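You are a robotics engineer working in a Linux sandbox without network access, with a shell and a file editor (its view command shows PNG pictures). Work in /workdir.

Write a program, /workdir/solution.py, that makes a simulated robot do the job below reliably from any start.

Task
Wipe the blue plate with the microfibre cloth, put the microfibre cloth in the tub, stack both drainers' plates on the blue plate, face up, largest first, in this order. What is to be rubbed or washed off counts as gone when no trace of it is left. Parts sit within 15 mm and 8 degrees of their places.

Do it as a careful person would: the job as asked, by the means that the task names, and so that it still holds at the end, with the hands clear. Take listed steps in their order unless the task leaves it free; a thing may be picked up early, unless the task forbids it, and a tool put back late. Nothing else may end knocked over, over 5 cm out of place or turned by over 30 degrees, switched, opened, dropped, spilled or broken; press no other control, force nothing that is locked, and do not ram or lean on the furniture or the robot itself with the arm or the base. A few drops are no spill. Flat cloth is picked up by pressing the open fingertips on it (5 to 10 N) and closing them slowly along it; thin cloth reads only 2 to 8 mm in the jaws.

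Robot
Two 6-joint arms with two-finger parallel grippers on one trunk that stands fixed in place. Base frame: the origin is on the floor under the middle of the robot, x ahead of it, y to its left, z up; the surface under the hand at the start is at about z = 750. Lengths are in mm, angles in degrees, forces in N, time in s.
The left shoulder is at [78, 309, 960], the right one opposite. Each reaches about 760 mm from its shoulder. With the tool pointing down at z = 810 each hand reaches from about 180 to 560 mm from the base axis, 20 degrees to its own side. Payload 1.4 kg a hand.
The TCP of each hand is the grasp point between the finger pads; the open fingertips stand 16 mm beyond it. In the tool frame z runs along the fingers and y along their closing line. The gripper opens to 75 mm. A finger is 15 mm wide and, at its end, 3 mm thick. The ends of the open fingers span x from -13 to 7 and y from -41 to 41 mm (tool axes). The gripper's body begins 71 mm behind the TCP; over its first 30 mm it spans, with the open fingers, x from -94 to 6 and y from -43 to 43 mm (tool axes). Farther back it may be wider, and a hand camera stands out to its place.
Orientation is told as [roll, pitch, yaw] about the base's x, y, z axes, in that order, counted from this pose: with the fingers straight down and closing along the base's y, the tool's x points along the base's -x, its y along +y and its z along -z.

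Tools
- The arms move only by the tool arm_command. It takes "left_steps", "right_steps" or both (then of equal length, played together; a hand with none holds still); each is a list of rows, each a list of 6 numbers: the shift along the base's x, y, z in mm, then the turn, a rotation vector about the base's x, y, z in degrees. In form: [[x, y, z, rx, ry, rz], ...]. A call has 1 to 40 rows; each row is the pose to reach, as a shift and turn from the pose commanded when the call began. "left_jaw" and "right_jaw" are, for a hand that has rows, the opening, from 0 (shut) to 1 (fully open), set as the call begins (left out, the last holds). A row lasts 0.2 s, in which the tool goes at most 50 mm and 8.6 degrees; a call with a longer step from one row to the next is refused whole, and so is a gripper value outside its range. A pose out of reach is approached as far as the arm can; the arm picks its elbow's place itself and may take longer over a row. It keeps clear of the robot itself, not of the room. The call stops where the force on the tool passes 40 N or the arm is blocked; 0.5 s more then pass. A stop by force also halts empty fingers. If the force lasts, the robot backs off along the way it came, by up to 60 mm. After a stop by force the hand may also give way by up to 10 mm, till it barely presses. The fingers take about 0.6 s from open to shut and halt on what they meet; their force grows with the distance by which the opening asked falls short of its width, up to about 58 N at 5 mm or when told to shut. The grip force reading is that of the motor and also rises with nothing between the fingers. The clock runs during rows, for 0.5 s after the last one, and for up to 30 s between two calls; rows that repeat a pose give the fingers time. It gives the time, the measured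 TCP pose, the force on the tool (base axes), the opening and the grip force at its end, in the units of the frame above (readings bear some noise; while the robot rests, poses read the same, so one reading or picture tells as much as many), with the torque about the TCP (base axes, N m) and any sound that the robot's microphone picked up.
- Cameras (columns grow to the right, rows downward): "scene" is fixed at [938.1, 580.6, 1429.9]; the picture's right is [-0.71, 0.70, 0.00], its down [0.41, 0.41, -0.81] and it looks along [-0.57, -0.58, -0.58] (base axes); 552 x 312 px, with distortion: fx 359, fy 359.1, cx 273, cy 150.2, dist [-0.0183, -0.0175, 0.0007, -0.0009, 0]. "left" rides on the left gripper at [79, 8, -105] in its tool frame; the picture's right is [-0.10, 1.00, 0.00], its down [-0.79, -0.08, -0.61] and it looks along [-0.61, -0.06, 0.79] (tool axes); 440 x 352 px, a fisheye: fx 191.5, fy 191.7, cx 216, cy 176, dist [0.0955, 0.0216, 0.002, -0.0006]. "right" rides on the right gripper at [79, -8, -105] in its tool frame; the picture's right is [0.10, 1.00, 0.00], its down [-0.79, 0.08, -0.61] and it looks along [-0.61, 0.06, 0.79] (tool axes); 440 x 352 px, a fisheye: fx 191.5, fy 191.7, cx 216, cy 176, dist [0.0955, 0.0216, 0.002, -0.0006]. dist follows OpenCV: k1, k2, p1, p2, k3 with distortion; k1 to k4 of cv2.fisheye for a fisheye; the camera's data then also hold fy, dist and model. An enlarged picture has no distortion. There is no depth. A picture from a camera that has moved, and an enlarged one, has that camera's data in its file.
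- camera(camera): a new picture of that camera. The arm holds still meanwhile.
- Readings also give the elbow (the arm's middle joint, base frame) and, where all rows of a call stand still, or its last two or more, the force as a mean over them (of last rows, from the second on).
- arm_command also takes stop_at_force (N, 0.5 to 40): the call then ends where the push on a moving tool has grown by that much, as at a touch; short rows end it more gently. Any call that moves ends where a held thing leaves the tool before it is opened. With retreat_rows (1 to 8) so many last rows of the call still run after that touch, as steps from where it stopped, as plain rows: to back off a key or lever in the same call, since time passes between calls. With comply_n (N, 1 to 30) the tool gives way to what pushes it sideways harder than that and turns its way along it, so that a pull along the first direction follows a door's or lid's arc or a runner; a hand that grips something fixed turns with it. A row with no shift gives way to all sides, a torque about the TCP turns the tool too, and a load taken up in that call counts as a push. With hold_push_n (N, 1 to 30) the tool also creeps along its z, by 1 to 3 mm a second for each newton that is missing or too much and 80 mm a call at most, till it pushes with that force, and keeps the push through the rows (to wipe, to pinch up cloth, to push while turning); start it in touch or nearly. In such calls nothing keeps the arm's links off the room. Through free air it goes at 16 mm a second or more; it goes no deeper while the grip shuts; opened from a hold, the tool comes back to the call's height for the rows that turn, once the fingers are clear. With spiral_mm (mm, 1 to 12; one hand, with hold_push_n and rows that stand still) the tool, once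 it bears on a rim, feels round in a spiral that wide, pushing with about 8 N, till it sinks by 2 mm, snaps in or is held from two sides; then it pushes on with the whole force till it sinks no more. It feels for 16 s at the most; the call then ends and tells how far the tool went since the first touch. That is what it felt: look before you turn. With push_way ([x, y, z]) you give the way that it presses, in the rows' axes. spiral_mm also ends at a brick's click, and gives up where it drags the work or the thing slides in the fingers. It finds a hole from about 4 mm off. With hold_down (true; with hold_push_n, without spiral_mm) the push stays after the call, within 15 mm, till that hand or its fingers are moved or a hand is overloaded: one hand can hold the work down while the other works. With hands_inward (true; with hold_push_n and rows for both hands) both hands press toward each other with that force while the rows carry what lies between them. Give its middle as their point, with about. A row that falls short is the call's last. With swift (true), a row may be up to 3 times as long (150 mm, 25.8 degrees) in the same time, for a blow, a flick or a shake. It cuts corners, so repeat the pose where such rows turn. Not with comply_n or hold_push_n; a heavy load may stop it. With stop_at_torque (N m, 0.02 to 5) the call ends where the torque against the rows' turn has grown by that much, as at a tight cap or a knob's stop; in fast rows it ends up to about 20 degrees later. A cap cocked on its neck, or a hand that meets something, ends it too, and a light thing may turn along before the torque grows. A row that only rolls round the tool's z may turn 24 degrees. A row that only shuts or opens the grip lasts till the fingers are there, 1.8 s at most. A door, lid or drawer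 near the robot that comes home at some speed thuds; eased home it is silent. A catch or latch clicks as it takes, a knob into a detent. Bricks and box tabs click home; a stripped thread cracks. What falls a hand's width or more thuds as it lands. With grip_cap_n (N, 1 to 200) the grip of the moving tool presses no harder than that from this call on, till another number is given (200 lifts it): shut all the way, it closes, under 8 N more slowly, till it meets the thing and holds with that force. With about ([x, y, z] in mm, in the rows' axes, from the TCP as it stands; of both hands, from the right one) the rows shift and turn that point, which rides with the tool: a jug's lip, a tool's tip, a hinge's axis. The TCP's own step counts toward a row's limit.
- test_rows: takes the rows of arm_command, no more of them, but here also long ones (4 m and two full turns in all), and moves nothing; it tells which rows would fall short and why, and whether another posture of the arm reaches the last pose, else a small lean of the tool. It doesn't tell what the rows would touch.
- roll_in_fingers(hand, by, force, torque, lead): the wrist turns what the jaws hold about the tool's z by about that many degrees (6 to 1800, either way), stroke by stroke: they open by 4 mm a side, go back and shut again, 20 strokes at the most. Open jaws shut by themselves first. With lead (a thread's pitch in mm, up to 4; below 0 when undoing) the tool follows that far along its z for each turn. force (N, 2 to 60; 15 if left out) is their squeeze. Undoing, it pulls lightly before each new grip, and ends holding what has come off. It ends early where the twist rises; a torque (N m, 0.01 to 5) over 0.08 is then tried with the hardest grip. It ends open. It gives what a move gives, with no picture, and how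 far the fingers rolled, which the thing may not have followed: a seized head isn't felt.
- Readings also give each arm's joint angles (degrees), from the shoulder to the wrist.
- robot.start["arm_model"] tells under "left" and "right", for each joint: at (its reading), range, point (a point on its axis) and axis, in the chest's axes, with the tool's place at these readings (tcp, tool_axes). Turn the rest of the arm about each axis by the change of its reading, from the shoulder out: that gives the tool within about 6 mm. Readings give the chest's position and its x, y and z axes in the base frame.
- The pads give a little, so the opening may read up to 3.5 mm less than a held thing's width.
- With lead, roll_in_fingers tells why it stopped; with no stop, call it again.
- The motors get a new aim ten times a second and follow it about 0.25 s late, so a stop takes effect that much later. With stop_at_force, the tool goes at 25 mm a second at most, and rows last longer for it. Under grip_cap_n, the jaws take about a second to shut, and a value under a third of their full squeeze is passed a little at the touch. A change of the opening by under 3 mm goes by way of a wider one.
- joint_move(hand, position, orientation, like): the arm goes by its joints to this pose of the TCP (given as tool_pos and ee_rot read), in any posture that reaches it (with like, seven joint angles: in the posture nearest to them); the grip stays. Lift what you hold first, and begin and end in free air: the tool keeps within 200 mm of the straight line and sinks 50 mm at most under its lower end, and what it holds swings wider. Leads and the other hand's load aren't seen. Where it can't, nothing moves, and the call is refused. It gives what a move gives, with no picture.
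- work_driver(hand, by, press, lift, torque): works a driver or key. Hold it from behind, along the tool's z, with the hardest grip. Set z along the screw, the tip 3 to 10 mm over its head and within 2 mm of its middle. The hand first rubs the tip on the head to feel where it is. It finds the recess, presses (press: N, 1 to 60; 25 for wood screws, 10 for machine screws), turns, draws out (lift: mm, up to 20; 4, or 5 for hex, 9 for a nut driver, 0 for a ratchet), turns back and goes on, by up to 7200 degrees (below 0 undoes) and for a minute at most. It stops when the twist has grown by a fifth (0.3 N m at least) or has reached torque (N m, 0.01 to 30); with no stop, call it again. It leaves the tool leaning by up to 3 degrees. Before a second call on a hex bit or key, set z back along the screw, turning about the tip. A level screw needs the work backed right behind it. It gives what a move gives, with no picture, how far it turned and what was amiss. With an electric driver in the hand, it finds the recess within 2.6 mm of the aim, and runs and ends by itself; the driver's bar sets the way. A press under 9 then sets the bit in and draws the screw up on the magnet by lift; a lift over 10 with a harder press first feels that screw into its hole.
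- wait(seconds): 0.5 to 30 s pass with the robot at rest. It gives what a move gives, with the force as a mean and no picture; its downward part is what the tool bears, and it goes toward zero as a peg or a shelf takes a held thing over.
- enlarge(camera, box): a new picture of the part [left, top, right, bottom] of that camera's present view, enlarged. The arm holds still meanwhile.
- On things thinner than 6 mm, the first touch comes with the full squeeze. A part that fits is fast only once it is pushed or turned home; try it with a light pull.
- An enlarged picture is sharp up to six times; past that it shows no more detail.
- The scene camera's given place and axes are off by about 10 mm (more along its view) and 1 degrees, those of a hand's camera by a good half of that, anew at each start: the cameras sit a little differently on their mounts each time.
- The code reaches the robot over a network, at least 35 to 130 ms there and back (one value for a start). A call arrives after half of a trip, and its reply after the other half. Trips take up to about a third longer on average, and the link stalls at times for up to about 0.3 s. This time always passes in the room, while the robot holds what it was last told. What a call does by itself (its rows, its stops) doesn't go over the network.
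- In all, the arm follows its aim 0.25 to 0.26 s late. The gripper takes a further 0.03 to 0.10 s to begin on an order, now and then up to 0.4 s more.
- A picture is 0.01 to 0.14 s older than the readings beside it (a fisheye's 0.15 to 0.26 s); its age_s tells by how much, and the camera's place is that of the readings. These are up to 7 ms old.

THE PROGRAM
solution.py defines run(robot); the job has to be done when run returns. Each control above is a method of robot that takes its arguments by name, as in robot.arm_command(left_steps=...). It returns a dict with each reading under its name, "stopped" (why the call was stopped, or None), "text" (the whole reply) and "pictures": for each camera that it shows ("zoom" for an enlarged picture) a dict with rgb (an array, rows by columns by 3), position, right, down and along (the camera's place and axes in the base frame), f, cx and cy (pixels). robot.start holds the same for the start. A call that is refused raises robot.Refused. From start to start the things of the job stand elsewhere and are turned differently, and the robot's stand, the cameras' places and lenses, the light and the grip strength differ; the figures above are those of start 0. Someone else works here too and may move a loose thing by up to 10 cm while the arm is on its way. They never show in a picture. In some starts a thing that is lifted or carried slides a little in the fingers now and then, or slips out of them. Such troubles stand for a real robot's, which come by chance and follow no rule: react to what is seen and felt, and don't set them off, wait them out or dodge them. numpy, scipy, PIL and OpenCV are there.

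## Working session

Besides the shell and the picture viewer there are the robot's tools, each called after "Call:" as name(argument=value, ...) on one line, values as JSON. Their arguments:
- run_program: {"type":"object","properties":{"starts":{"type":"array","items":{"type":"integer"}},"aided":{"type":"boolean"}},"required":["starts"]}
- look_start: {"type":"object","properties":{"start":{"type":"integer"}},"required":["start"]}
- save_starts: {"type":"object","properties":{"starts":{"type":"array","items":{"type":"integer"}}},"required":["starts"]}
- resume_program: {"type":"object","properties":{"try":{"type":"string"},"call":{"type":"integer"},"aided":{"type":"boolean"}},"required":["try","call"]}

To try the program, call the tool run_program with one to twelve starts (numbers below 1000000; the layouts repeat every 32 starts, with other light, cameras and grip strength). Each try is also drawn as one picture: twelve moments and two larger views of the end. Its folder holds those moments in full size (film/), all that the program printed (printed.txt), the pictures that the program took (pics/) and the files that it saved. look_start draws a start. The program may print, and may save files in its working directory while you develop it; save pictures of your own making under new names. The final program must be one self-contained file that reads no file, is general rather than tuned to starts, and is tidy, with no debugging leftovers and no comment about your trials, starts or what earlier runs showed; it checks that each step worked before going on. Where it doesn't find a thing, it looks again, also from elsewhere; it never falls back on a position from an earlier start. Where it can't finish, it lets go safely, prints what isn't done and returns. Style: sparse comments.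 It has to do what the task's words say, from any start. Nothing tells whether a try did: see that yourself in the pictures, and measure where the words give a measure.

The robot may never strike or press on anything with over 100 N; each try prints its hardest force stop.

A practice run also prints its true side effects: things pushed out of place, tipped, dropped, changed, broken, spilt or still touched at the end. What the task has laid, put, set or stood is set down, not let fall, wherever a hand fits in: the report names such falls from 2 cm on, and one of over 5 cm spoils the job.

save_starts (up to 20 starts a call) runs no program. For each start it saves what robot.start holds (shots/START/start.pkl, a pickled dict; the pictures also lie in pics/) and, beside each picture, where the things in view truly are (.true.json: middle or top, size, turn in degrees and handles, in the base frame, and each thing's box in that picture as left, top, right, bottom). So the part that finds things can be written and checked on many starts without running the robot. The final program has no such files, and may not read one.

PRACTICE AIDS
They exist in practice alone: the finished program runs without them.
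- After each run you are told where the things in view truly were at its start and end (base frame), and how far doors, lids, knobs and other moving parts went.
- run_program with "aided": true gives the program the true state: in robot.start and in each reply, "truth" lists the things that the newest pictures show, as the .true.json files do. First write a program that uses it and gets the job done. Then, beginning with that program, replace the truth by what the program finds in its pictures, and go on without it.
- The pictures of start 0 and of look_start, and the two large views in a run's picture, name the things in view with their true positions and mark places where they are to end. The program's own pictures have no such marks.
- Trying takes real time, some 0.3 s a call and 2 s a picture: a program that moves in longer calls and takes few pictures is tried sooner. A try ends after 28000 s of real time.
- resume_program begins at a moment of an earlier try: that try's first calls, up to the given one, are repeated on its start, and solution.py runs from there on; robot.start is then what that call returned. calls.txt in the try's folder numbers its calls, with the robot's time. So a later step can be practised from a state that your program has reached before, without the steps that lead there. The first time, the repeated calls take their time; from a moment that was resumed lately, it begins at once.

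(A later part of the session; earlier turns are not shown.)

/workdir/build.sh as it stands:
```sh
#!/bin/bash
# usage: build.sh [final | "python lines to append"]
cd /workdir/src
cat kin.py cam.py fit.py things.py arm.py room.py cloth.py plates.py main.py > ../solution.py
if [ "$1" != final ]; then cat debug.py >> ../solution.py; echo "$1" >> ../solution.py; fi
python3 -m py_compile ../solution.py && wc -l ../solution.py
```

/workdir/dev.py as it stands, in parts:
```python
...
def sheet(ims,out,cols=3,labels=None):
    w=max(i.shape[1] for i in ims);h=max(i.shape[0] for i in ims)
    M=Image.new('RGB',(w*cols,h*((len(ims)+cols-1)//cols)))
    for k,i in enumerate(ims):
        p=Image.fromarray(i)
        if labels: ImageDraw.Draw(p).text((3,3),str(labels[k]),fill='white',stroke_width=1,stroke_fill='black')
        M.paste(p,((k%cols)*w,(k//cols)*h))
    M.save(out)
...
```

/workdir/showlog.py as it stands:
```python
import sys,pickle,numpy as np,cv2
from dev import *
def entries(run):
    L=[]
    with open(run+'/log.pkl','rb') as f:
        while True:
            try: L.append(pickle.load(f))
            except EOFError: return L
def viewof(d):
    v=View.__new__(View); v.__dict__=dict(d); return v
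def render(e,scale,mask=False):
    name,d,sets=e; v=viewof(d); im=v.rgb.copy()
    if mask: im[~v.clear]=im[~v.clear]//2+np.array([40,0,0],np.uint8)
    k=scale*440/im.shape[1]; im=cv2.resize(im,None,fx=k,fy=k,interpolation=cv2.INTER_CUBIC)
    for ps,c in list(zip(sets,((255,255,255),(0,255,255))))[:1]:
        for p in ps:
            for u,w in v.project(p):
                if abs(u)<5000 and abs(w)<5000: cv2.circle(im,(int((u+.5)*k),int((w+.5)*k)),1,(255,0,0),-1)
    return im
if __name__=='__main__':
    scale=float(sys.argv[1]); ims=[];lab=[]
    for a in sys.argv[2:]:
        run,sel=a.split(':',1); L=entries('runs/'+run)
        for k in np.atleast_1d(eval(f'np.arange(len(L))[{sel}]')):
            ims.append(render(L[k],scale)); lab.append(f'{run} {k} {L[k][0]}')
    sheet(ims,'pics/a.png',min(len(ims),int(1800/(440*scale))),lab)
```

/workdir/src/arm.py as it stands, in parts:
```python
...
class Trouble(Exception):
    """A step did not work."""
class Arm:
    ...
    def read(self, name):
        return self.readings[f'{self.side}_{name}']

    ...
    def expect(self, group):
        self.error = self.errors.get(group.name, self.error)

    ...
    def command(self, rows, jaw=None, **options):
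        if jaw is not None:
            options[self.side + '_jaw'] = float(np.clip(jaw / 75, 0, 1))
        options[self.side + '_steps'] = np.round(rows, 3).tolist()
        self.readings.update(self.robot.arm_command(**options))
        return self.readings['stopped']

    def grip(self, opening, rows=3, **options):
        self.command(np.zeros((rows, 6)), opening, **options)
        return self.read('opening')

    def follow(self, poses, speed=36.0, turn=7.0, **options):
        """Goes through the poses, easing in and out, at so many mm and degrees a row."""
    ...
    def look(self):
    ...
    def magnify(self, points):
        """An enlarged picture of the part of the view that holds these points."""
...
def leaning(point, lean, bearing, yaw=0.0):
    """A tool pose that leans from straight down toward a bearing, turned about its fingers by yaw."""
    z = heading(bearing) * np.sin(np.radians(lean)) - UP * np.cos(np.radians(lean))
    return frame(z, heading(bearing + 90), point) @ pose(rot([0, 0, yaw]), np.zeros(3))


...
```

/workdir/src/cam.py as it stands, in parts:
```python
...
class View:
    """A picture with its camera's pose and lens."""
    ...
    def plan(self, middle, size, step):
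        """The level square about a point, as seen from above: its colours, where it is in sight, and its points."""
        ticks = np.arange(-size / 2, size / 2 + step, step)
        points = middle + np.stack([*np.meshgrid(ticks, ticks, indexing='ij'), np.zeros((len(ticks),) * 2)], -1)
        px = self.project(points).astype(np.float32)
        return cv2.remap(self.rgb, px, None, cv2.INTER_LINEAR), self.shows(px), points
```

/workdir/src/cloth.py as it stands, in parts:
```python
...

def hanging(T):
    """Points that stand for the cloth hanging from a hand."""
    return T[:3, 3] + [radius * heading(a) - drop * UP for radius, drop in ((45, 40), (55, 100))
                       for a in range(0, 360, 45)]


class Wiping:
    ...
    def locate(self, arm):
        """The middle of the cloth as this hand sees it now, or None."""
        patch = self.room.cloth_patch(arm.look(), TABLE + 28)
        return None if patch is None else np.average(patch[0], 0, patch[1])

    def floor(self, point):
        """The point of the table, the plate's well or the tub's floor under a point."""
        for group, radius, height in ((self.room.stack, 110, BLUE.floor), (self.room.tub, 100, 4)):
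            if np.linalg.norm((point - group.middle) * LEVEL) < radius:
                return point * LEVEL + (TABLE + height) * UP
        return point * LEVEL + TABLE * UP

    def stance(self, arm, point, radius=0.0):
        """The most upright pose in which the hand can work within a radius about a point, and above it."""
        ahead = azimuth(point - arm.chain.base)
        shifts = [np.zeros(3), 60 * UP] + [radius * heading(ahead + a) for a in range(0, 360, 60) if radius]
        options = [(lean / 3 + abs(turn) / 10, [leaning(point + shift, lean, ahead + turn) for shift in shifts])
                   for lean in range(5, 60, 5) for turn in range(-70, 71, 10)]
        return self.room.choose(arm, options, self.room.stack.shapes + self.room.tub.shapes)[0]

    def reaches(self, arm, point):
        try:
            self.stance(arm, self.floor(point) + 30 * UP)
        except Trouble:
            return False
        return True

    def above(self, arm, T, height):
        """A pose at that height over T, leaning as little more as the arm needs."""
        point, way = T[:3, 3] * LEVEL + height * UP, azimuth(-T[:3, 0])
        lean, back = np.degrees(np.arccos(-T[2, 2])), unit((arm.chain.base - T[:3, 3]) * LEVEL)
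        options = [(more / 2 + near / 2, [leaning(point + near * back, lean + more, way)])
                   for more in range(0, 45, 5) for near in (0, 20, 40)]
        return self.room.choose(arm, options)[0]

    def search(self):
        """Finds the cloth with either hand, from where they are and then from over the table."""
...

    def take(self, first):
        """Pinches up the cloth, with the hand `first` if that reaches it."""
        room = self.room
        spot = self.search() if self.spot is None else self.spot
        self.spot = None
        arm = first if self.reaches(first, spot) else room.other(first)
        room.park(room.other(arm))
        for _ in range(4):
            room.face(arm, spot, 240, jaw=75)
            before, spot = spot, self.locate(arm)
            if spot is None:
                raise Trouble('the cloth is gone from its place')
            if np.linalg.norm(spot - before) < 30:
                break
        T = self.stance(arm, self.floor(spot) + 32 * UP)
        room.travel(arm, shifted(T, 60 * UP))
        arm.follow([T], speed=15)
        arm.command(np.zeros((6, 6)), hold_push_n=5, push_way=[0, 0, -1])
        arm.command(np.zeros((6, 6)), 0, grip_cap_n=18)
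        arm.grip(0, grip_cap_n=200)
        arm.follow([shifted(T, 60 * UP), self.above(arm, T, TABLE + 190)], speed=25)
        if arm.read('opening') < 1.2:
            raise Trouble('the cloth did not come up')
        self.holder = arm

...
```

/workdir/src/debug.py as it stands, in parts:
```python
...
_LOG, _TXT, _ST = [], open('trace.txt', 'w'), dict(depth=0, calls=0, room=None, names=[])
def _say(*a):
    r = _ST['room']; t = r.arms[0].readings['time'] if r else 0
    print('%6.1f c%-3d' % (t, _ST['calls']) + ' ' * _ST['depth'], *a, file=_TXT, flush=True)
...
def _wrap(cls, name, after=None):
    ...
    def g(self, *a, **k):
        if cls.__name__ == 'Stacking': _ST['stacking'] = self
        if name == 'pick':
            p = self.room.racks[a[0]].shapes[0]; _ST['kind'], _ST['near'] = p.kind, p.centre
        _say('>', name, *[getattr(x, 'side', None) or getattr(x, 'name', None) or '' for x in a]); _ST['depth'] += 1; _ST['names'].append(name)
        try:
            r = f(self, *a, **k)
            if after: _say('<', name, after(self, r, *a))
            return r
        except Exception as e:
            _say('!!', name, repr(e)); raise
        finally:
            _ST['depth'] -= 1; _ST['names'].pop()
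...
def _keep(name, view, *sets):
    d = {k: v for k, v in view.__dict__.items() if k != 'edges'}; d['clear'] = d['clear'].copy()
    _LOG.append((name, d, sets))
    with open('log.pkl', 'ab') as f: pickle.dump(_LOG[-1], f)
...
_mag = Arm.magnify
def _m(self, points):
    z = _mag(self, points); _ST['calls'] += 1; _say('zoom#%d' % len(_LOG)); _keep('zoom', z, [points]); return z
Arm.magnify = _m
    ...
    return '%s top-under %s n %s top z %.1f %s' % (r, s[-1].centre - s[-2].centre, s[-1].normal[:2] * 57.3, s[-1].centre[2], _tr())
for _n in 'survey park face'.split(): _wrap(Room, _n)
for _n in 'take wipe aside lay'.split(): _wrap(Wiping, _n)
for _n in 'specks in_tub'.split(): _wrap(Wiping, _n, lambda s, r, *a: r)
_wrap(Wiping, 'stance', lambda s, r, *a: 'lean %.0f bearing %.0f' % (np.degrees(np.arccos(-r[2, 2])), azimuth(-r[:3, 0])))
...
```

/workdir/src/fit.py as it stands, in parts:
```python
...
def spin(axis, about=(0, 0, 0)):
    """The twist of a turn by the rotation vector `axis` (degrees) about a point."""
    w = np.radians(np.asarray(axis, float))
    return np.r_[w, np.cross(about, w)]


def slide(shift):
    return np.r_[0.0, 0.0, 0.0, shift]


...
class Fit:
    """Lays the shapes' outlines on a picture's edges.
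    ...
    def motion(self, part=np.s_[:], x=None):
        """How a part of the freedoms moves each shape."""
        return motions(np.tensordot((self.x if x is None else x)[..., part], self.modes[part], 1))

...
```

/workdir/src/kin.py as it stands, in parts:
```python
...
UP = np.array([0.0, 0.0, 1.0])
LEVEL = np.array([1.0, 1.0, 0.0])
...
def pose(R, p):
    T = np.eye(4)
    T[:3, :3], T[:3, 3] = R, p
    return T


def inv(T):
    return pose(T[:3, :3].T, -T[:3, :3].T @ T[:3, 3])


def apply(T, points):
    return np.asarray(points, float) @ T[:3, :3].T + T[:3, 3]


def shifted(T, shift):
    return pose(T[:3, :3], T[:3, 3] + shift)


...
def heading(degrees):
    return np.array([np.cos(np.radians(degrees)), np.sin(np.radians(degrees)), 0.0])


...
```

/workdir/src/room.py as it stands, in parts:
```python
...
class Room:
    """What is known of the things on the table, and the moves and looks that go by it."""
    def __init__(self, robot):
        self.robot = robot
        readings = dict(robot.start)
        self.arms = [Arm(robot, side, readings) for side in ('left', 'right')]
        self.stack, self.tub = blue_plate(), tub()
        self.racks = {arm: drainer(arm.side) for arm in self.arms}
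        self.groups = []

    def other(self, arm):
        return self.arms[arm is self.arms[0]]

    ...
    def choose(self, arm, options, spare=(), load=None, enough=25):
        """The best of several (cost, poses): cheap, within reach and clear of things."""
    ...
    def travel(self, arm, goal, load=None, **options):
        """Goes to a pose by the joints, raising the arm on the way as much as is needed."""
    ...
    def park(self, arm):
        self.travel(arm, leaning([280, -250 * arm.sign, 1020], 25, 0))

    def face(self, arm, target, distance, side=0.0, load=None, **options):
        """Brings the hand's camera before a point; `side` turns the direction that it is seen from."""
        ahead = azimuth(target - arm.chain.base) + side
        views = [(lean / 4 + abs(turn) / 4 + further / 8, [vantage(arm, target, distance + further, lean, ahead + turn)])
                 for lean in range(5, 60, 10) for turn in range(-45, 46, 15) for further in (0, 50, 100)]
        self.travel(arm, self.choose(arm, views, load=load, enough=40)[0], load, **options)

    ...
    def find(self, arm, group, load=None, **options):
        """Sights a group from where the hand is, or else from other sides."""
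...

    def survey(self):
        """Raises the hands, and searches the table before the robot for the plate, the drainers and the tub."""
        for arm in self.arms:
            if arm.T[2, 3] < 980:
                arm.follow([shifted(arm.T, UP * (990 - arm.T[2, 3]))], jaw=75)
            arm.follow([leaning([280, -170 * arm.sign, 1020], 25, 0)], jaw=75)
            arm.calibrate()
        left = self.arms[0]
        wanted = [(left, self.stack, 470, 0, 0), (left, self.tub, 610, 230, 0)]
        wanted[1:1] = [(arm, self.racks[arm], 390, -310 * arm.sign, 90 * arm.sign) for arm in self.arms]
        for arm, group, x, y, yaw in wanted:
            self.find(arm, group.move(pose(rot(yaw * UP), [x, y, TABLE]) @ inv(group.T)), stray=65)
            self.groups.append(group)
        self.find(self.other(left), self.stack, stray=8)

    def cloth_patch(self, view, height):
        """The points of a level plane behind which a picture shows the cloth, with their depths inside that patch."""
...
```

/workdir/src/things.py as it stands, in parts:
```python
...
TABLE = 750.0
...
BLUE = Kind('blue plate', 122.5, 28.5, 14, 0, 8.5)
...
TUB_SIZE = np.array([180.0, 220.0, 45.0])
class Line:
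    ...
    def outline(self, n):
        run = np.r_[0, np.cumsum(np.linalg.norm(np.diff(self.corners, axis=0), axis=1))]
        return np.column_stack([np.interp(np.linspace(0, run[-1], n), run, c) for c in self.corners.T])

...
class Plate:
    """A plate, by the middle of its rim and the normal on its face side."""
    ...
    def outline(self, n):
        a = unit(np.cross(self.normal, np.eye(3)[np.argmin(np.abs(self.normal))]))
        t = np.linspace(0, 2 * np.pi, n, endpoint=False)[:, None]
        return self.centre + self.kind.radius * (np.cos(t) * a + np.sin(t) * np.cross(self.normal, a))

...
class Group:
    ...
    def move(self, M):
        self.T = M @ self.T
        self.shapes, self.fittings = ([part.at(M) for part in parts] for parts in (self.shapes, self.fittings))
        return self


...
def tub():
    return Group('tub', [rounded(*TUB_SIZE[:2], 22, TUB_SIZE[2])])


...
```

```bash
cd /workdir && python3 - <<'EOF'
p='src/room.py'; s=open(p).read()
s=s.replace('''        self.groups = []

    def other''','''        self.groups = []
        self.scene_offsets = {}

    def other''')
s=s.replace('''    def survey(self):''','''    def overview(self, group):
        """How far from its place the fixed camera sees a group, or None."""
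        view = View(self.robot.camera(camera='scene')['pictures']['scene'])
        offset = self.scene_offsets.get(group.name, np.zeros(3))
        view.T = shifted(view.T, -offset)
        freedoms = [slide([50, 0, 0]), slide([0, 50, 0]), spin(6 * UP, group.middle)]
        fit = Fit(view, group.shapes, [(twist, None) for twist in freedoms])
        return offset + apply(fit.motion()[0], group.middle) - group.middle if fit.score > 0.35 else None

    def mark(self, arm, group):
        """Sights a group from close by, and has the fixed camera note it for when the hand's view is blocked."""
        self.face(arm, group.middle + 20 * UP, 290, jaw=75)
        self.find(arm, group, stray=8)
        offset = self.overview(group)
        if offset is not None:
            self.scene_offsets[group.name] = offset

    def has_moved(self, group):
        """Whether the fixed camera sees a marked group elsewhere now; if so, its place is put right."""
        offset = self.overview(group) if group.name in self.scene_offsets else None
        if offset is None or np.linalg.norm(offset - self.scene_offsets[group.name]) < 8:
            return False
        group.move(pose(np.eye(3), offset - self.scene_offsets[group.name]))
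        return True

    def survey(self):''')
open(p,'w').write(s)

p='src/cloth.py'; s=open(p).read()
a=s.index("    def take(self, first):")
s=s[:a]+'''    def take(self):
        """Pinches up the cloth, if possible with the hand that is to use it next."""
        room = self.room
        spot = self.search() if self.spot is None else self.spot
        self.spot = None
        arm = room.arms[not self.wiped]
        if not self.reaches(arm, spot):
            arm = room.other(arm)
        room.park(room.other(arm))
        room.mark(arm, self.target(arm))
        if DEV and not self.wiped: self.crumbs(room.other(arm))
        for _ in range(4):
            room.face(arm, spot, 240)
            before, spot = spot, self.locate(arm)
            if spot is None:
                raise Trouble('the cloth is gone from its place')
            if np.linalg.norm(spot - before) < 35:
                break
        T = self.stance(arm, self.floor(spot) + 30 * UP)
        room.travel(arm, shifted(T, 60 * UP))
        arm.follow([T], speed=15)
        arm.command(np.zeros((6, 6)), **PRESS)
        arm.grip(0, 2, grip_cap_n=18)
        arm.grip(0, 2, grip_cap_n=200)
        self.holder = arm
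        self.rise(arm, T)

    def rise(self, arm, T):
        """Takes the push off the cloth and lifts it."""
        arm.follow([shifted(arm.T, 90 * UP)], speed=25)
        arm.follow([self.above(arm, T, CARRY)], speed=25)
        self.check_grip(arm)

    def check_grip(self, arm):
        if arm.read('opening') < 1.2:
            self.holder = None
            raise Trouble('the cloth is not in the hand')

    def target(self, arm):
        """Where this hand brings the cloth. Only the left one reaches the tub, so it takes over on the plate."""
        return self.room.tub if self.wiped and arm.side == 'left' else self.room.stack

    def lower(self, arm, height, radius=0.0):
        """Brings the hanging cloth over the middle of its target, and down till the hand is at that height."""
        room, group = self.room, self.target(arm)
        arm.expect(group)
        for _ in range(4):
            T = self.stance(arm, group.middle * LEVEL + height * UP, radius)
            room.travel(arm, self.above(arm, T, CARRY), hanging, speed=28)
            self.check_grip(arm)
            if not room.has_moved(group):
                break
        arm.follow([shifted(T, 70 * UP), T], speed=20)
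        return T

    def wipe(self, arm):
        """Rubs the plate's well in spirals. The soft arm strays under the push, so each one is centred anew."""
        T = self.lower(arm, TABLE + 36, 50)
        for radius, rows in PASSES.pop(0):
            t = np.linspace(0, 1, rows + 1)[1:]
            radii = np.interp(t, (0, 0.2, 0.6, 0.85, 1), (0, abs(radius), abs(radius), 12, 0))
            centring = (T[:3, 3] - arm.T[:3, 3]) * LEVEL
            arm.command([np.r_[centring * min(1, 8 * s) + r * heading(np.sign(radius) * 1080 * s), 0, 0, 0]
                         for r, s in zip(radii, t)], **PRESS)
        self.rise(arm, T)

    def crumbs(self, arm):
        """How many pale specks this hand's camera sees in the blue plate's well."""
        room = self.room
        room.find(arm, room.stack, stray=10)
        well = Plate(BLUE._replace(radius=75), room.stack.middle + BLUE.floor * UP, UP)
        rgb, shown, points = arm.magnify(well.outline(24)).plan(well.centre, 150, 0.5)
        tones = np.log(cv2.GaussianBlur(rgb.astype(np.float32), (0, 0), 1.2) + 15)
        peaks = cv2.morphologyEx(tones, cv2.MORPH_TOPHAT, cv2.getStructuringElement(cv2.MORPH_ELLIPSE, (21, 21)))
        pale = (peaks[..., 0] > 0.15) & (peaks[..., 0] > 1.2 * peaks[..., 2])
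        inside = shown & (np.linalg.norm(points - well.centre, axis=-1) < 62)
        return cv2.connectedComponents((pale & inside).astype(np.uint8))[0] - 1

    def aside(self, arm):
        """Holds the cloth beside the plate, where it does not hide it."""
        middle = self.room.stack.middle * LEVEL + CARRY * UP
        options = [(abs(way - 75) / 5 + lean / 5, [leaning(middle + 190 * heading(-way * arm.sign), lean, 0)])
                   for way in range(30, 190, 15) for lean in range(20, 60, 10)]
        self.room.travel(arm, self.room.choose(arm, options, load=hanging)[0], hanging, speed=28)

    def lay(self, arm):
        T = self.lower(arm, TABLE + 52)
        self.holder, self.spot = None, T[:3, 3]
        arm.grip(75, 2)
        arm.follow([shifted(T, 60 * UP), self.above(arm, T, CARRY)], speed=20)

    def in_tub(self, arm):
        """Whether all that is seen of the cloth can lie within the tub's rim, however high it stands."""
        room = self.room
        room.face(arm, room.tub.middle + 30 * UP, 280)
        view = arm.look()
        room.find(arm, room.tub, view=view)
        patch = room.cloth_patch(view, TABLE + TUB_SIZE[2])
        if patch is None:
            self.spot = None
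            return False
        self.spot = np.average(patch[0], 0, patch[1])
        rays = view.T[:3, 3] - patch[0]
        places = [apply(inv(room.tub.T), patch[0] + rays * (rise / rays[:, 2:])) for rise in (0, 15, 30)]
        return (np.abs(places)[..., :2] < TUB_SIZE[:2] / 2 + 5).all(-1).any(0).mean() > 0.97

    def step(self):
        """Does what is due next."""
        room, arm = self.room, self.holder
        if arm is None:
            self.take()
        elif not self.wiped:
            self.wipe(arm)
            self.aside(arm)
            self.wiped = self.crumbs(room.other(arm)) == 0 or not PASSES
        else:
            self.lay(arm)
            self.stowed = self.target(arm) is room.tub and self.in_tub(arm)
'''
s=s.replace("def hanging(T):","CARRY = TABLE + 190\nPRESS = dict(hold_push_n=5, push_way=[0, 0, -1])\n\n\ndef hanging(T):")
open(p,'w').write(s)
p='src/debug.py'; s=open(p).read()
s=s.replace("'specks in_tub'","'crumbs in_tub'").replace("for _n in 'survey park face'.split(): _wrap(Room, _n)","for _n in 'survey park face mark'.split(): _wrap(Room, _n)\nfor _n in 'overview has_moved'.split(): _wrap(Room, _n, lambda s, r, *a: r)")
s=s.replace("_say('>', name,","(name in ('stance', 'overview', 'has_moved', 'approach', 'sight_held')) or _say('>', name,")
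s=s.replace("def _m(self, points):","_ov = Room.overview\ndef _o(self, g): _ST['calls'] += 1; return _ov(self, g)\nRoom.overview = _o\ndef _m(self, points):")
s=s.replace("_keep('zoom', z, [points])","_keep('zoom', z, [points])")
open(p,'w').write(s)
EOF
./build.sh "CLOTH, PLATES, DEV = True, False, True; PASSES=[[(12,24)],[(30,24),(48,40)],[(-48,40),(30,24)]]"
```

```text
1285 ../solution.py
```

Call:
run_program(starts=[9,18,27,30,11,21], aided=true)

```text
start 9: the program ran to its end; ended at 119 s after 74 calls; force stops 0; side effects: none; picture: runs/013_start9/film.png
truly, at the start (base frame, mm): microfibre cloth middle [627.0, -171.0, 767.0], its own corners [[518.0, -138.0, 756.0], [626.0, -174.0, 753.0], [676.0, -213.0, 753.0], [629.0, -175.0, 791.0]], 31% lying open; blue plate middle [490.0, 60.0, 765.0], turned -90.0 degrees; cloth tub top [635.0, 300.0, 754.0], turned -90.0 degrees; enamel plate middle [396.0, 466.0, 848.0], turned -64.0 degrees; enamel plate middle [427.0, -346.0, 848.0], turned 109.0 degrees; snack plate middle [397.0, 414.0, 833.0], turned -64.0 degrees; snack plate middle [397.0, 370.0, 833.0], turned -64.0 degrees; snack plate middle [433.0, -295.0, 833.0], turned 109.0 degrees; cake plate middle [398.0, 318.0, 819.0], turned -64.0 degrees; cake plate middle [438.0, -244.0, 819.0], turned 109.0 degrees; sambal dish middle [398.0, 268.0, 803.0], turned -65.0 degrees; sambal dish middle [443.0, -194.0, 803.0], turned 109.0 degrees; checked towel middle [394.0, -548.0, 777.0], its own corners [[384.0, -530.0, 751.0], [414.0, -643.0, 773.0], [366.0, -554.0, 800.0], [413.0, -418.0, 751.0]], 17% lying open; plate drainer middle [397.0, 362.0, 828.0], turned -89.0 degrees; plate drainer middle [438.0, -243.0, 828.0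], turned 84.0 degrees
truly, at the end (base frame, mm): microfibre cloth middle [644.0, 306.0, 773.0], its own corners [[597.0, 209.0, 761.0], [669.0, 330.0, 778.0], [696.0, 307.0, 757.0], [584.0, 405.0, 757.0]], 38% lying open; blue plate middle [490.0, 60.0, 765.0], turned -90.0 degrees; cloth tub top [635.0, 300.0, 754.0], turned -90.0 degrees; enamel plate middle [396.0, 466.0, 848.0], turned -64.0 degrees; enamel plate middle [427.0, -346.0, 848.0], turned 109.0 degrees; snack plate middle [397.0, 414.0, 833.0], turned -64.0 degrees; snack plate middle [397.0, 370.0, 833.0], turned -64.0 degrees; snack plate middle [433.0, -295.0, 833.0], turned 109.0 degrees; cake plate middle [398.0, 318.0, 819.0], turned -64.0 degrees; cake plate middle [438.0, -244.0, 819.0], turned 109.0 degrees; sambal dish middle [398.0, 268.0, 803.0], turned -65.0 degrees; sambal dish middle [443.0, -194.0, 803.0], turned 109.0 degrees; plate drainer middle [438.0, -243.0, 828.0], turned 84.0 degrees; plate drainer middle [397.0, 362.0, 828.0], turned -89.0 degrees; checked towel middle [394.0, -548.0, 777.0], its own corners [[384.0, -530.0, 751.0], [414.0, -643.0, 773.0], [366.0, -554.0, 800.0], [413.0, -418.0, 751.0]], 17% lying open; tub middle [635.0, 300.0, 772.0], turned -90.0 degrees

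start 18: the program ran to its end; ended at 119 s after 74 calls; force stops 0; side effects: none; picture: runs/013_start18/film.png
truly, at the start (base frame, mm): microfibre cloth middle [627.0, -221.0, 767.0], its own corners [[518.0, -188.0, 756.0], [626.0, -224.0, 753.0], [676.0, -263.0, 753.0], [629.0, -225.0, 791.0]], 31% lying open; blue plate middle [490.0, 10.0, 765.0], turned -90.0 degrees; cloth tub top [635.0, 250.0, 754.0], turned -90.0 degrees; enamel plate middle [393.0, 418.0, 848.0], turned -60.0 degrees; enamel plate middle [419.0, -403.0, 848.0], turned 107.0 degrees; snack plate middle [397.0, 367.0, 833.0], turned -60.0 degrees; snack plate middle [402.0, 323.0, 833.0], turned -60.0 degrees; snack plate middle [426.0, -352.0, 833.0], turned 107.0 degrees; cake plate middle [406.0, 272.0, 819.0], turned -60.0 degrees; cake plate middle [433.0, -301.0, 819.0], turned 107.0 degrees; sambal dish middle [411.0, 222.0, 803.0], turned -60.0 degrees; sambal dish middle [440.0, -251.0, 803.0], turned 107.0 degrees; checked towel middle [394.0, -598.0, 777.0], its own corners [[384.0, -580.0, 751.0], [414.0, -693.0, 773.0], [366.0, -604.0, 800.0], [413.0, -468.0, 751.0]], 17% lying open; plate drainer middle [402.0, 315.0, 828.0], turned -85.0 degrees; plate drainer middle [433.0, -301.0, 828.0], turned 82.0 degrees
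truly, at the end (base frame, mm): microfibre cloth middle [645.0, 258.0, 776.0], its own corners [[631.0, 155.0, 760.0], [662.0, 286.0, 767.0], [698.0, 243.0, 782.0], [659.0, 334.0, 757.0]], 27% lying open; blue plate middle [490.0, 10.0, 765.0], turned -90.0 degrees; cloth tub top [635.0, 250.0, 754.0], turned -90.0 degrees; enamel plate middle [393.0, 418.0, 848.0], turned -60.0 degrees; enamel plate middle [419.0, -403.0, 848.0], turned 107.0 degrees; snack plate middle [397.0, 367.0, 833.0], turned -60.0 degrees; snack plate middle [402.0, 323.0, 833.0], turned -60.0 degrees; snack plate middle [426.0, -352.0, 833.0], turned 107.0 degrees; cake plate middle [406.0, 272.0, 819.0], turned -60.0 degrees; cake plate middle [433.0, -301.0, 819.0], turned 107.0 degrees; sambal dish middle [411.0, 222.0, 803.0], turned -60.0 degrees; sambal dish middle [440.0, -251.0, 803.0], turned 107.0 degrees; plate drainer middle [402.0, 315.0, 828.0], turned -85.0 degrees; plate drainer middle [433.0, -301.0, 828.0], turned 82.0 degrees; tub middle [635.0, 250.0, 772.0], turned -90.0 degrees; checked towel middle [394.0, -598.0, 777.0], its own corners [[384.0, -580.0, 751.0], [414.0, -693.0, 773.0], [366.0, -604.0, 800.0], [413.0, -468.0, 751.0]], 17% lying open

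start 27: the program ran to its end; ended at 120 s after 76 calls; force stops 0; side effects: none; picture: runs/013_start27/film.png
truly, at the start (base frame, mm): microfibre cloth middle [627.0, -321.0, 767.0], its own corners [[518.0, -288.0, 756.0], [626.0, -324.0, 753.0], [676.0, -363.0, 753.0], [629.0, -325.0, 791.0]], 31% lying open; blue plate middle [490.0, -90.0, 765.0], turned -90.0 degrees; cloth tub top [635.0, 150.0, 754.0], turned -90.0 degrees; enamel plate middle [440.0, 313.0, 848.0], turned -65.0 degrees; enamel plate middle [444.0, -499.0, 848.0], turned 118.0 degrees; snack plate middle [440.0, 261.0, 833.0], turned -65.0 degrees; snack plate middle [440.0, 217.0, 833.0], turned -65.0 degrees; snack plate middle [440.0, -447.0, 833.0], turned 118.0 degrees; cake plate middle [440.0, 166.0, 819.0], turned -65.0 degrees; cake plate middle [437.0, -396.0, 819.0], turned 118.0 degrees; sambal dish middle [440.0, 116.0, 803.0], turned -65.0 degrees; sambal dish middle [434.0, -346.0, 803.0], turned 118.0 degrees; plate drainer middle [437.0, -396.0, 828.0], turned 94.0 degrees; checked towel middle [394.0, -698.0, 777.0], its own corners [[384.0, -680.0, 751.0], [414.0, -793.0, 773.0], [366.0, -704.0, 800.0], [413.0, -568.0, 751.0]], 17% lying open; plate drainer middle [440.0, 209.0, 828.0], turned -90.0 degrees
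truly, at the end (base frame, mm): microfibre cloth middle [637.0, 164.0, 773.0], its own corners [[673.0, 133.0, 757.0], [631.0, 177.0, 773.0], [712.0, 166.0, 758.0], [562.0, 190.0, 759.0]], 26% lying open; blue plate middle [490.0, -90.0, 765.0], turned -90.0 degrees; cloth tub top [635.0, 150.0, 754.0], turned -90.0 degrees; enamel plate middle [440.0, 313.0, 848.0], turned -65.0 degrees; enamel plate middle [444.0, -499.0, 848.0], turned 118.0 degrees; snack plate middle [440.0, 261.0, 833.0], turned -65.0 degrees; snack plate middle [440.0, 217.0, 833.0], turned -65.0 degrees; snack plate middle [440.0, -447.0, 833.0], turned 118.0 degrees; cake plate middle [440.0, 166.0, 819.0], turned -65.0 degrees; cake plate middle [437.0, -396.0, 819.0], turned 118.0 degrees; sambal dish middle [440.0, 116.0, 803.0], turned -65.0 degrees; sambal dish middle [434.0, -346.0, 803.0], turned 118.0 degrees; plate drainer middle [440.0, 209.0, 828.0], turned -90.0 degrees; plate drainer middle [437.0, -396.0, 828.0], turned 94.0 degrees; tub middle [635.0, 150.0, 772.0], turned -90.0 degrees

start 30: the program ran to its end; ended at 140 s after 85 calls; force stops 0; side effects: none; picture: runs/013_start30/film.png
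truly, at the start (base frame, mm): microfibre cloth middle [577.0, -321.0, 768.0], its own corners [[470.0, -291.0, 765.0], [576.0, -324.0, 753.0], [626.0, -363.0, 753.0], [579.0, -324.0, 791.0]], 31% lying open; blue plate middle [440.0, -90.0, 765.0], turned -90.0 degrees; cloth tub top [585.0, 150.0, 754.0], turned -90.0 degrees; enamel plate middle [390.0, 313.0, 848.0], turned -65.0 degrees; enamel plate middle [400.0, -506.0, 848.0], turned 112.0 degrees; snack plate middle [390.0, 261.0, 833.0], turned -65.0 degrees; snack plate middle [390.0, 217.0, 833.0], turned -65.0 degrees; snack plate middle [402.0, -454.0, 833.0], turned 112.0 degrees; cake plate middle [390.0, 166.0, 819.0], turned -65.0 degrees; cake plate middle [404.0, -402.0, 819.0], turned 112.0 degrees; sambal dish middle [390.0, 116.0, 803.0], turned -65.0 degrees; sambal dish middle [407.0, -352.0, 803.0], turned 112.0 degrees; plate drainer middle [404.0, -402.0, 828.0], turned 87.0 degrees; plate drainer middle [390.0, 209.0, 828.0], turned -90.0 degrees
truly, at the end (base frame, mm): microfibre cloth middle [605.0, 165.0, 777.0], its own corners [[577.0, 78.0, 757.0], [599.0, 168.0, 794.0], [666.0, 110.0, 765.0], [594.0, 162.0, 830.0]], 26% lying open; blue plate middle [440.0, -90.0, 765.0], turned -90.0 degrees; cloth tub top [585.0, 150.0, 754.0], turned -90.0 degrees; enamel plate middle [390.0, 313.0, 848.0], turned -65.0 degrees; enamel plate middle [400.0, -506.0, 848.0], turned 112.0 degrees; snack plate middle [390.0, 261.0, 833.0], turned -65.0 degrees; snack plate middle [390.0, 217.0, 833.0], turned -65.0 degrees; snack plate middle [402.0, -454.0, 833.0], turned 112.0 degrees; cake plate middle [390.0, 166.0, 819.0], turned -65.0 degrees; cake plate middle [404.0, -402.0, 819.0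], turned 112.0 degrees; sambal dish middle [390.0, 116.0, 803.0], turned -65.0 degrees; sambal dish middle [407.0, -352.0, 803.0], turned 112.0 degrees; plate drainer middle [390.0, 209.0, 828.0], turned -90.0 degrees; plate drainer middle [404.0, -402.0, 828.0], turned 87.0 degrees; tub middle [585.0, 150.0, 772.0], turned -90.0 degrees

start 11: the program ran to its end; ended at 123 s after 76 calls; force stops 0; side effects: none; picture: runs/013_start11/film.png
truly, at the start (base frame, mm): microfibre cloth middle [577.0, -221.0, 767.0], its own corners [[469.0, -188.0, 756.0], [576.0, -223.0, 753.0], [626.0, -263.0, 753.0], [579.0, -225.0, 791.0]], 31% lying open; blue plate middle [440.0, 10.0, 765.0], turned -90.0 degrees; cloth tub top [585.0, 250.0, 754.0], turned -90.0 degrees; enamel plate middle [358.0, 415.0, 849.0], turned -60.0 degrees; enamel plate middle [360.0, -397.0, 848.0], turned 114.0 degrees; snack plate middle [362.0, 363.0, 833.0], turned -69.0 degrees; snack plate middle [360.0, 319.0, 833.0], turned -68.0 degrees; snack plate middle [361.0, -346.0, 833.0], turned 114.0 degrees; cake plate middle [357.0, 267.0, 819.0], turned -68.0 degrees; cake plate middle [359.0, -294.0, 819.0], turned 109.0 degrees; sambal dish middle [354.0, 217.0, 803.0], turned -68.0 degrees; sambal dish middle [362.0, -244.0, 803.0], turned 114.0 degrees; plate drainer middle [361.0, -294.0, 828.0], turned 89.0 degrees; hanging loop middle [617.0, -289.0, 753.0]; plate drainer middle [359.0, 311.0, 828.0], turned -93.0 degrees; checked towel middle [344.0, -598.0, 777.0], its own corners [[334.0, -580.0, 751.0], [364.0, -693.0, 773.0], [316.0, -604.0, 800.0], [364.0, -468.0, 751.0]], 17% lying open
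truly, at the end (base frame, mm): microfibre cloth middle [599.0, 247.0, 781.0], its own corners [[501.0, 228.0, 757.0], [596.0, 242.0, 781.0], [692.0, 251.0, 791.0], [614.0, 282.0, 816.0]], 23% lying open; blue plate middle [440.0, 10.0, 765.0], turned -90.0 degrees; cloth tub top [585.0, 250.0, 754.0], turned -90.0 degrees; enamel plate middle [358.0, 415.0, 849.0], turned -60.0 degrees; enamel plate middle [360.0, -397.0, 848.0], turned 114.0 degrees; snack plate middle [362.0, 363.0, 833.0], turned -69.0 degrees; snack plate middle [360.0, 319.0, 833.0], turned -68.0 degrees; snack plate middle [361.0, -346.0, 833.0], turned 114.0 degrees; cake plate middle [357.0, 267.0, 819.0], turned -68.0 degrees; cake plate middle [359.0, -294.0, 819.0], turned 109.0 degrees; sambal dish middle [354.0, 217.0, 803.0], turned -68.0 degrees; sambal dish middle [362.0, -244.0, 803.0], turned 114.0 degrees; plate drainer middle [361.0, -294.0, 828.0], turned 89.0 degrees; plate drainer middle [359.0, 311.0, 828.0], turned -93.0 degrees; tub middle [585.0, 250.0, 772.0], turned -90.0 degrees; checked towel middle [344.0, -598.0, 777.0], its own corners [[334.0, -580.0, 751.0], [364.0, -693.0, 773.0], [316.0, -604.0, 800.0], [364.0, -468.0, 751.0]], 17% lying open

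start 21: the program ran to its end; ended at 121 s after 74 calls; force stops 0; side effects: none; picture: runs/013_start21/film.png
truly, at the start (base frame, mm): microfibre cloth middle [627.0, -171.0, 767.0], its own corners [[518.0, -138.0, 756.0], [626.0, -174.0, 753.0], [676.0, -213.0, 753.0], [629.0, -175.0, 791.0]], 31% lying open; blue plate middle [490.0, 60.0, 765.0], turned -90.0 degrees; cloth tub top [635.0, 300.0, 754.0], turned -90.0 degrees; enamel plate middle [392.0, 461.0, 848.0], turned -55.0 degrees; enamel plate middle [394.0, -344.0, 848.0], turned 114.0 degrees; snack plate middle [401.0, 410.0, 833.0], turned -55.0 degrees; snack plate middle [409.0, 367.0, 833.0], turned -55.0 degrees; snack plate middle [395.0, -292.0, 833.0], turned 114.0 degrees; cake plate middle [417.0, 316.0, 819.0], turned -55.0 degrees; cake plate middle [395.0, -241.0, 819.0], turned 114.0 degrees; sambal dish middle [426.0, 267.0, 803.0], turned -55.0 degrees; sambal dish middle [396.0, -191.0, 803.0], turned 114.0 degrees; checked towel middle [394.0, -548.0, 777.0], its own corners [[384.0, -530.0, 751.0], [414.0, -643.0, 773.0], [366.0, -554.0, 800.0], [413.0, -418.0, 751.0]], 17% lying open; plate drainer middle [410.0, 359.0, 828.0], turned -80.0 degrees; plate drainer middle [395.0, -240.0, 828.0], turned 89.0 degrees
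truly, at the end (base frame, mm): microfibre cloth middle [652.0, 307.0, 775.0], its own corners [[604.0, 196.0, 757.0], [648.0, 299.0, 792.0], [715.0, 270.0, 770.0], [656.0, 315.0, 820.0]], 31% lying open; blue plate middle [489.0, 61.0, 765.0], turned -89.0 degrees; cloth tub top [635.0, 300.0, 754.0], turned -90.0 degrees; enamel plate middle [392.0, 461.0, 848.0], turned -55.0 degrees; enamel plate middle [394.0, -344.0, 848.0], turned 114.0 degrees; snack plate middle [401.0, 410.0, 833.0], turned -55.0 degrees; snack plate middle [409.0, 367.0, 833.0], turned -55.0 degrees; snack plate middle [395.0, -292.0, 833.0], turned 114.0 degrees; cake plate middle [417.0, 316.0, 819.0], turned -55.0 degrees; cake plate middle [395.0, -241.0, 819.0], turned 114.0 degrees; sambal dish middle [426.0, 267.0, 803.0], turned -55.0 degrees; sambal dish middle [396.0, -191.0, 803.0], turned 114.0 degrees; plate drainer middle [395.0, -240.0, 828.0], turned 89.0 degrees; plate drainer middle [410.0, 359.0, 828.0], turned -80.0 degrees; checked towel middle [394.0, -548.0, 777.0], its own corners [[384.0, -530.0, 751.0], [414.0, -643.0, 773.0], [366.0, -554.0, 800.0], [413.0, -418.0, 751.0]], 17% lying open; tub middle [635.0, 300.0, 772.0], turned -90.0 degrees
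```

```bash
cd /workdir; for s in 9 18 27 30 11 21; do echo == $s; grep -E "push|< crumbs|< in_tub|!!|has_moved" runs/013_start$s/trace.txt | sed 's/T:cloth.*blue/b/' | cut -c1-130 | grep -v "n6  push"; done; python3 - <<'EOF'
from showlog import *
ims=[];lab=[]
for s in (9,18,27,30,11,21):
    k=0
    for name,d,sets in entries(f'runs/013_start{s}'):
        if name=='zoom':
            v=viewof(d); c=sets[0].mean(0); rgb,shown,pts=v.plan(c,150,0.5)
            ims.append(rgb); lab.append(f'{s} {k}'); k+=1
    while k<3: ims.append(ims[-1]*0); lab.append(''); k+=1
sheet(ims,'pics/a.png',6,lab)
EOF
```

```text
== 9
  11.8 c15    < crumbs 42
  33.0 c26     fit#13 has_moved/overview 0.76 [0.8] x [-0.  0.  0.] 
  33.0 c26    < has_moved False
  41.2 c28   r n24  push [514.  84. 788.] lag [-21. -22.  17.] op 8.6 F [-6. -5.  8.] b [490.0, 60.0] 
  47.0 c34   < crumbs 44
  49.7 c36     fit#16 has_moved/overview 0.74 [0.8] x [0. 0. 0.] 
  49.7 c36    < has_moved False
  57.8 c38   r n24  push [514.  86. 786.] lag [-22. -24.  12.] op 8.2 F [-5. -4.  9.] b [490.0, 60.0] 
  66.4 c39   r n40  push [503.  80. 784.] lag [-11. -18.   3.] op 8.2 F [-2. -1. 10.] b [490.0, 60.0] 
  72.3 c45   < crumbs 0
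  75.0 c47     fit#19 has_moved/overview 0.75 [0.8] x [0. 0. 0.] 
  75.0 c47    < has_moved False
 107.9 c65     fit#23 has_moved/overview 0.58 [0.6] x [ 0.  -0.  -0.1] 
 107.9 c65    < has_moved False
 115.5 c70   < in_tub True
== 18
  11.3 c15    < crumbs 44
  33.2 c26     fit#13 has_moved/overview 0.60 [0.6] x [-0.1 -0.1 -0. ] 
  33.2 c26    < has_moved False
  41.3 c28   r n24  push [513.  26. 782.] lag [-24. -18.  16.] op 8.4 F [-7. -4.  9.] b [490.0, 10.0] 
  47.3 c34   < crumbs 44
  50.2 c36     fit#16 has_moved/overview 0.60 [0.6] x [-0.1 -0.1 -0. ] 
  50.2 c36    < has_moved False
  58.0 c38   r n24  push [511.  30. 785.] lag [-24. -22.  10.] op 8.2 F [-5. -4.  8.] b [490.0, 10.0] 
  66.6 c39   r n40  push [494.  21. 784.] lag [ -6. -13.   1.] op 8.2 F [-5. -3.  9.] b [490.0, 10.0] 
  72.5 c45   < crumbs 0
  75.3 c47     fit#19 has_moved/overview 0.56 [0.6] x [ 0.1 -0.   0. ] 
  75.3 c47    < has_moved False
 107.4 c65     fit#23 has_moved/overview 0.69 [0.7] x [0.  0.  0.3] 
 107.4 c65    < has_moved False
 115.5 c70   < in_tub True
== 27
  11.0 c15    < crumbs 40
  33.7 c28     fit#14 has_moved/overview 0.71 [0.8] x [-0. -0. -0.] 
  33.7 c28    < has_moved False
  41.8 c30   r n24  push [506. -78. 784.] lag [-15.  -9.   6.] op 10.6 F [-5. -2.  8.] b [490.0, -90.0] 
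  47.4 c36   < crumbs 40
  50.0 c38     fit#17 has_moved/overview 0.71 [0.8] x [-0. -0. -0.] 
  50.0 c38    < has_moved False
  58.2 c40   r n24  push [511. -70. 784.] lag [-21. -15.   9.] op 10.2 F [-2. -1.  8.] b [490.0, -90.0] 
  66.8 c41   r n40  push [493. -80. 783.] lag [-3. -5.  1.] op 10.2 F [-0.  0.  8.] b [490.0, -90.0] 
  72.4 c47   < crumbs 0
  75.1 c49     fit#20 has_moved/overview 0.69 [0.7] x [-0.  -0.1 -0. ] 
  75.1 c49    < has_moved False
 107.4 c67     fit#24 has_moved/overview 0.64 [0.7] x [ 0.  -0.  -0.4] 
 107.4 c67    < has_moved False
 116.3 c72   < in_tub True
== 30
   9.6 c15    < crumbs 40
  30.9 c26     fit#13 has_moved/overview 0.78 [0.8] x [ 0. -0. -0.] 
  30.9 c26    < has_moved False
  39.1 c28   r n24  push [450. -79. 786.] lag [-8. -5.  7.] op 9.9 F [-2. -1.  8.] b [440.0, -90.0] 
  44.4 c34   < crumbs 41
  47.1 c36     fit#16 has_moved/overview 0.76 [0.8] x [ 0.  -0.1 -0. ] 
  47.1 c36    < has_moved False
  55.2 c38   r n24  push [458. -70. 785.] lag [-17. -14.   7.] op 9.7 F [-4. -1.  7.] b [440.0, -90.0] 
  63.8 c39   r n40  push [440. -81. 785.] lag [ 0. -3.  1.] op 9.7 F [-4. -1.  9.] b [440.0, -90.0] 
  69.3 c45   < crumbs 2
  71.9 c47     fit#19 has_moved/overview 0.78 [0.8] x [ 0.  -0.1 -0. ] 
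  71.9 c47    < has_moved False
  83.2 c49   r n40  push [455. -78. 785.] lag [-14.  -6.   9.] op 9.2 F [ 2.  3. 10.] b [440.0, -90.0] 
  88.6 c50   r n24  push [445. -75. 785.] lag [-4. -9.  0.] op 9.2 F [-1.  0.  8.] b [440.0, -90.0] 
  94.1 c56   < crumbs 4
  96.7 c58     fit#22 has_moved/overview 0.74 [0.8] x [ 0.  -0.1 -0. ] 
  96.7 c58    < has_moved False
 128.2 c76     fit#26 has_moved/overview 0.67 [0.7] x [-0.   0.1  0.2] 
 128.2 c76    < has_moved False
 136.6 c81   < in_tub True
== 11
  14.7 c17    < crumbs 42
  37.0 c28     fit#13 has_moved/overview 0.58 [0.6] x [-0.1  0.  -0. ] 
  37.0 c28    < has_moved False
  45.2 c30   r n24  push [456.  26. 779.] lag [-13. -13.  15.] op 9.8 F [-4. -4.  8.] b [440.0, 10.0] 
  51.0 c36   < crumbs 44
  53.8 c38     fit#16 has_moved/overview 0.53 [0.6] x [-0.1  0.  -0. ] 
  53.8 c38    < has_moved False
  62.0 c40   r n24  push [460.  30. 779.] lag [-17. -18.  13.] op 9.5 F [-4. -3.  7.] b [440.0, 10.0] 
  70.7 c41   r n40  push [444.  17. 779.] lag [-1. -5.  0.] op 9.5 F [-3. -2.  8.] b [440.0, 10.0] 
  76.3 c47   < crumbs 0
  79.1 c49     fit#19 has_moved/overview 0.55 [0.6] x [-0.1  0.  -0. ] 
  79.1 c49    < has_moved False
 112.1 c67     fit#23 has_moved/overview 0.62 [0.7] x [-0.   0.  -0.2] 
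 112.1 c67    < has_moved False
 119.5 c72   < in_tub True
== 21
  11.9 c15    < crumbs 42
  34.2 c26     fit#13 has_moved/overview 0.78 [0.8] x [ 0.   0.1 -0. ] 
  34.2 c26    < has_moved False
  42.3 c28   r n24  push [511.  82. 781.] lag [-20. -21.  27.] op 12.0 F [-2. -2.  8.] b [490.0, 60.0] 
  48.1 c34   < crumbs 44
  51.0 c36     fit#16 has_moved/overview 0.74 [0.8] x [ 0.   0.1 -0. ] 
  51.0 c36    < has_moved False
  59.2 c38   r n24  push [512.  86. 781.] lag [-21. -25.  16.] op 11.8 F [-6. -5.  9.] b [490.0, 60.0] 
  67.8 c39   r n40  push [503.  78. 778.] lag [-12. -17.   3.] op 11.6 F [-5. -3. 10.] b [489.0, 61.0] 
  73.6 c45   < crumbs 0
  76.3 c47     fit#19 has_moved/overview 0.79 [0.8] x [ 0.  0. -0.] 
  76.3 c47    < has_moved False
 108.9 c65     fit#23 has_moved/overview 0.71 [0.8] x [0.  0.  0.2] 
 108.9 c65    < has_moved False
 117.0 c70   < in_tub TrueTraceback (most recent call last):
  File "<stdin>", line 7, in <module>
AttributeError: 'list' object has no attribute 'mean'
```

View /workdir/pics/a.png

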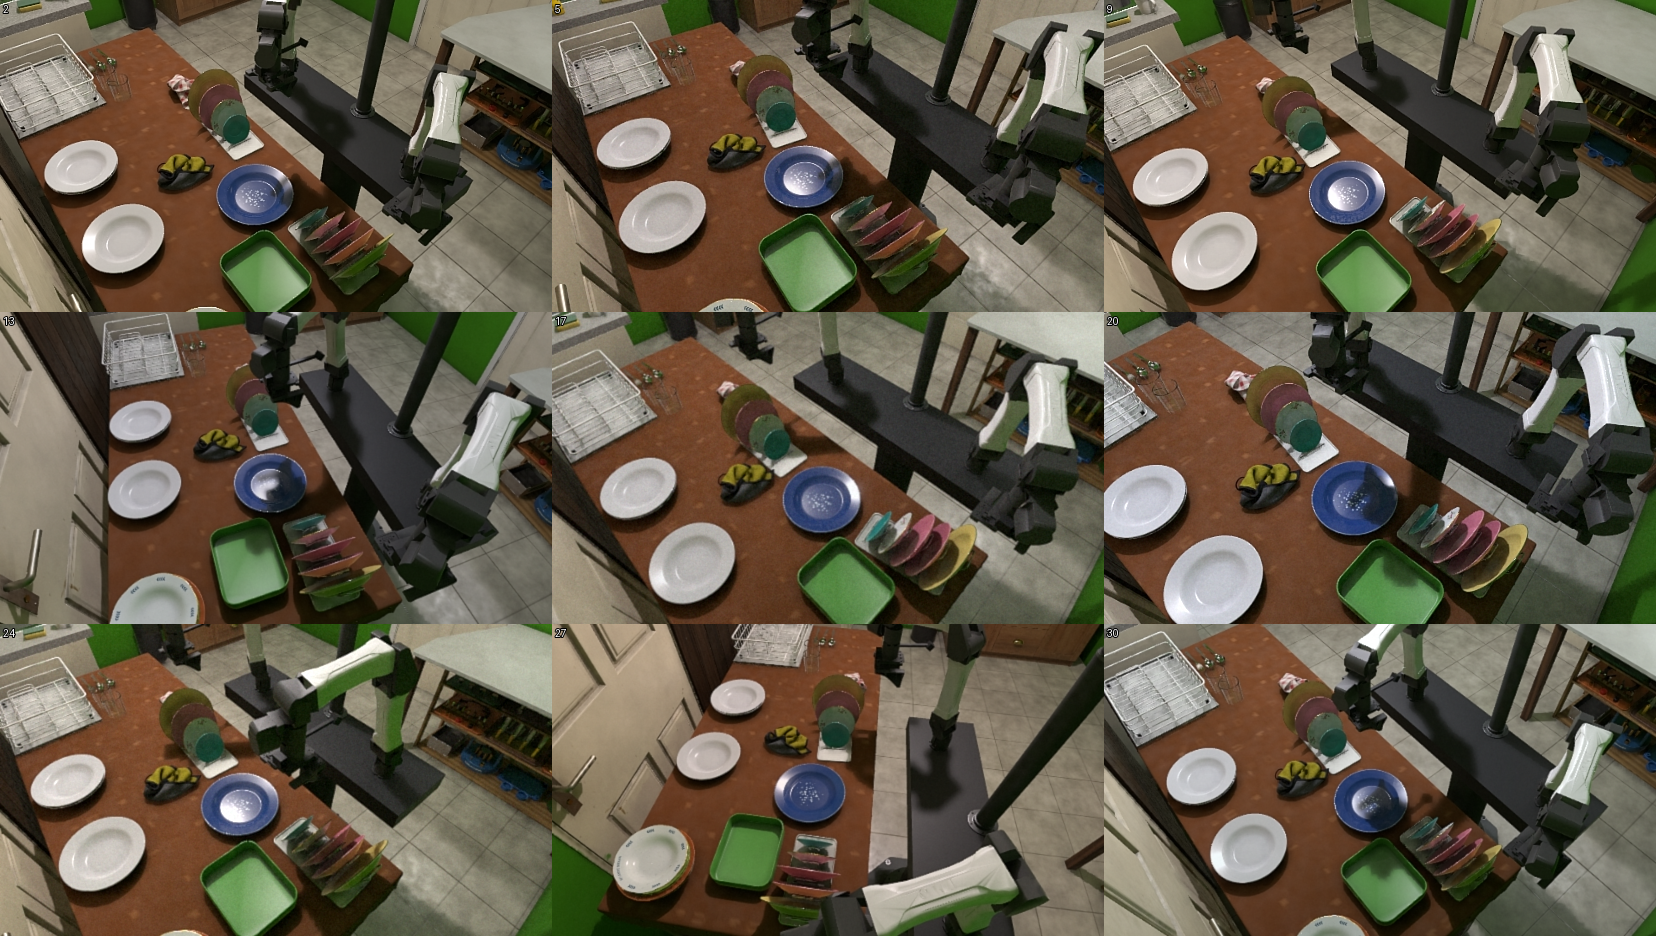

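```bash
cd /workdir && cat > zs.py <<'EOF'
from showlog import *
ims=[];lab=[]
for r in sys.argv[1:]:
    k=0
    for name,d,sets in entries(f'runs/{r}'):
        if name=='zoom':
            v=viewof(d); c=sets[0][0].mean(0); rgb,shown,pts=v.plan(c,150,0.5)
            ims.append(rgb); lab.append(f'{r} {k}'); k+=1
sheet(ims,'pics/a.png',6,lab)
EOF
python3 zs.py 013_start9 013_start18 013_start27 013_start11 013_start21 013_start30
```

```text
(no output)
```

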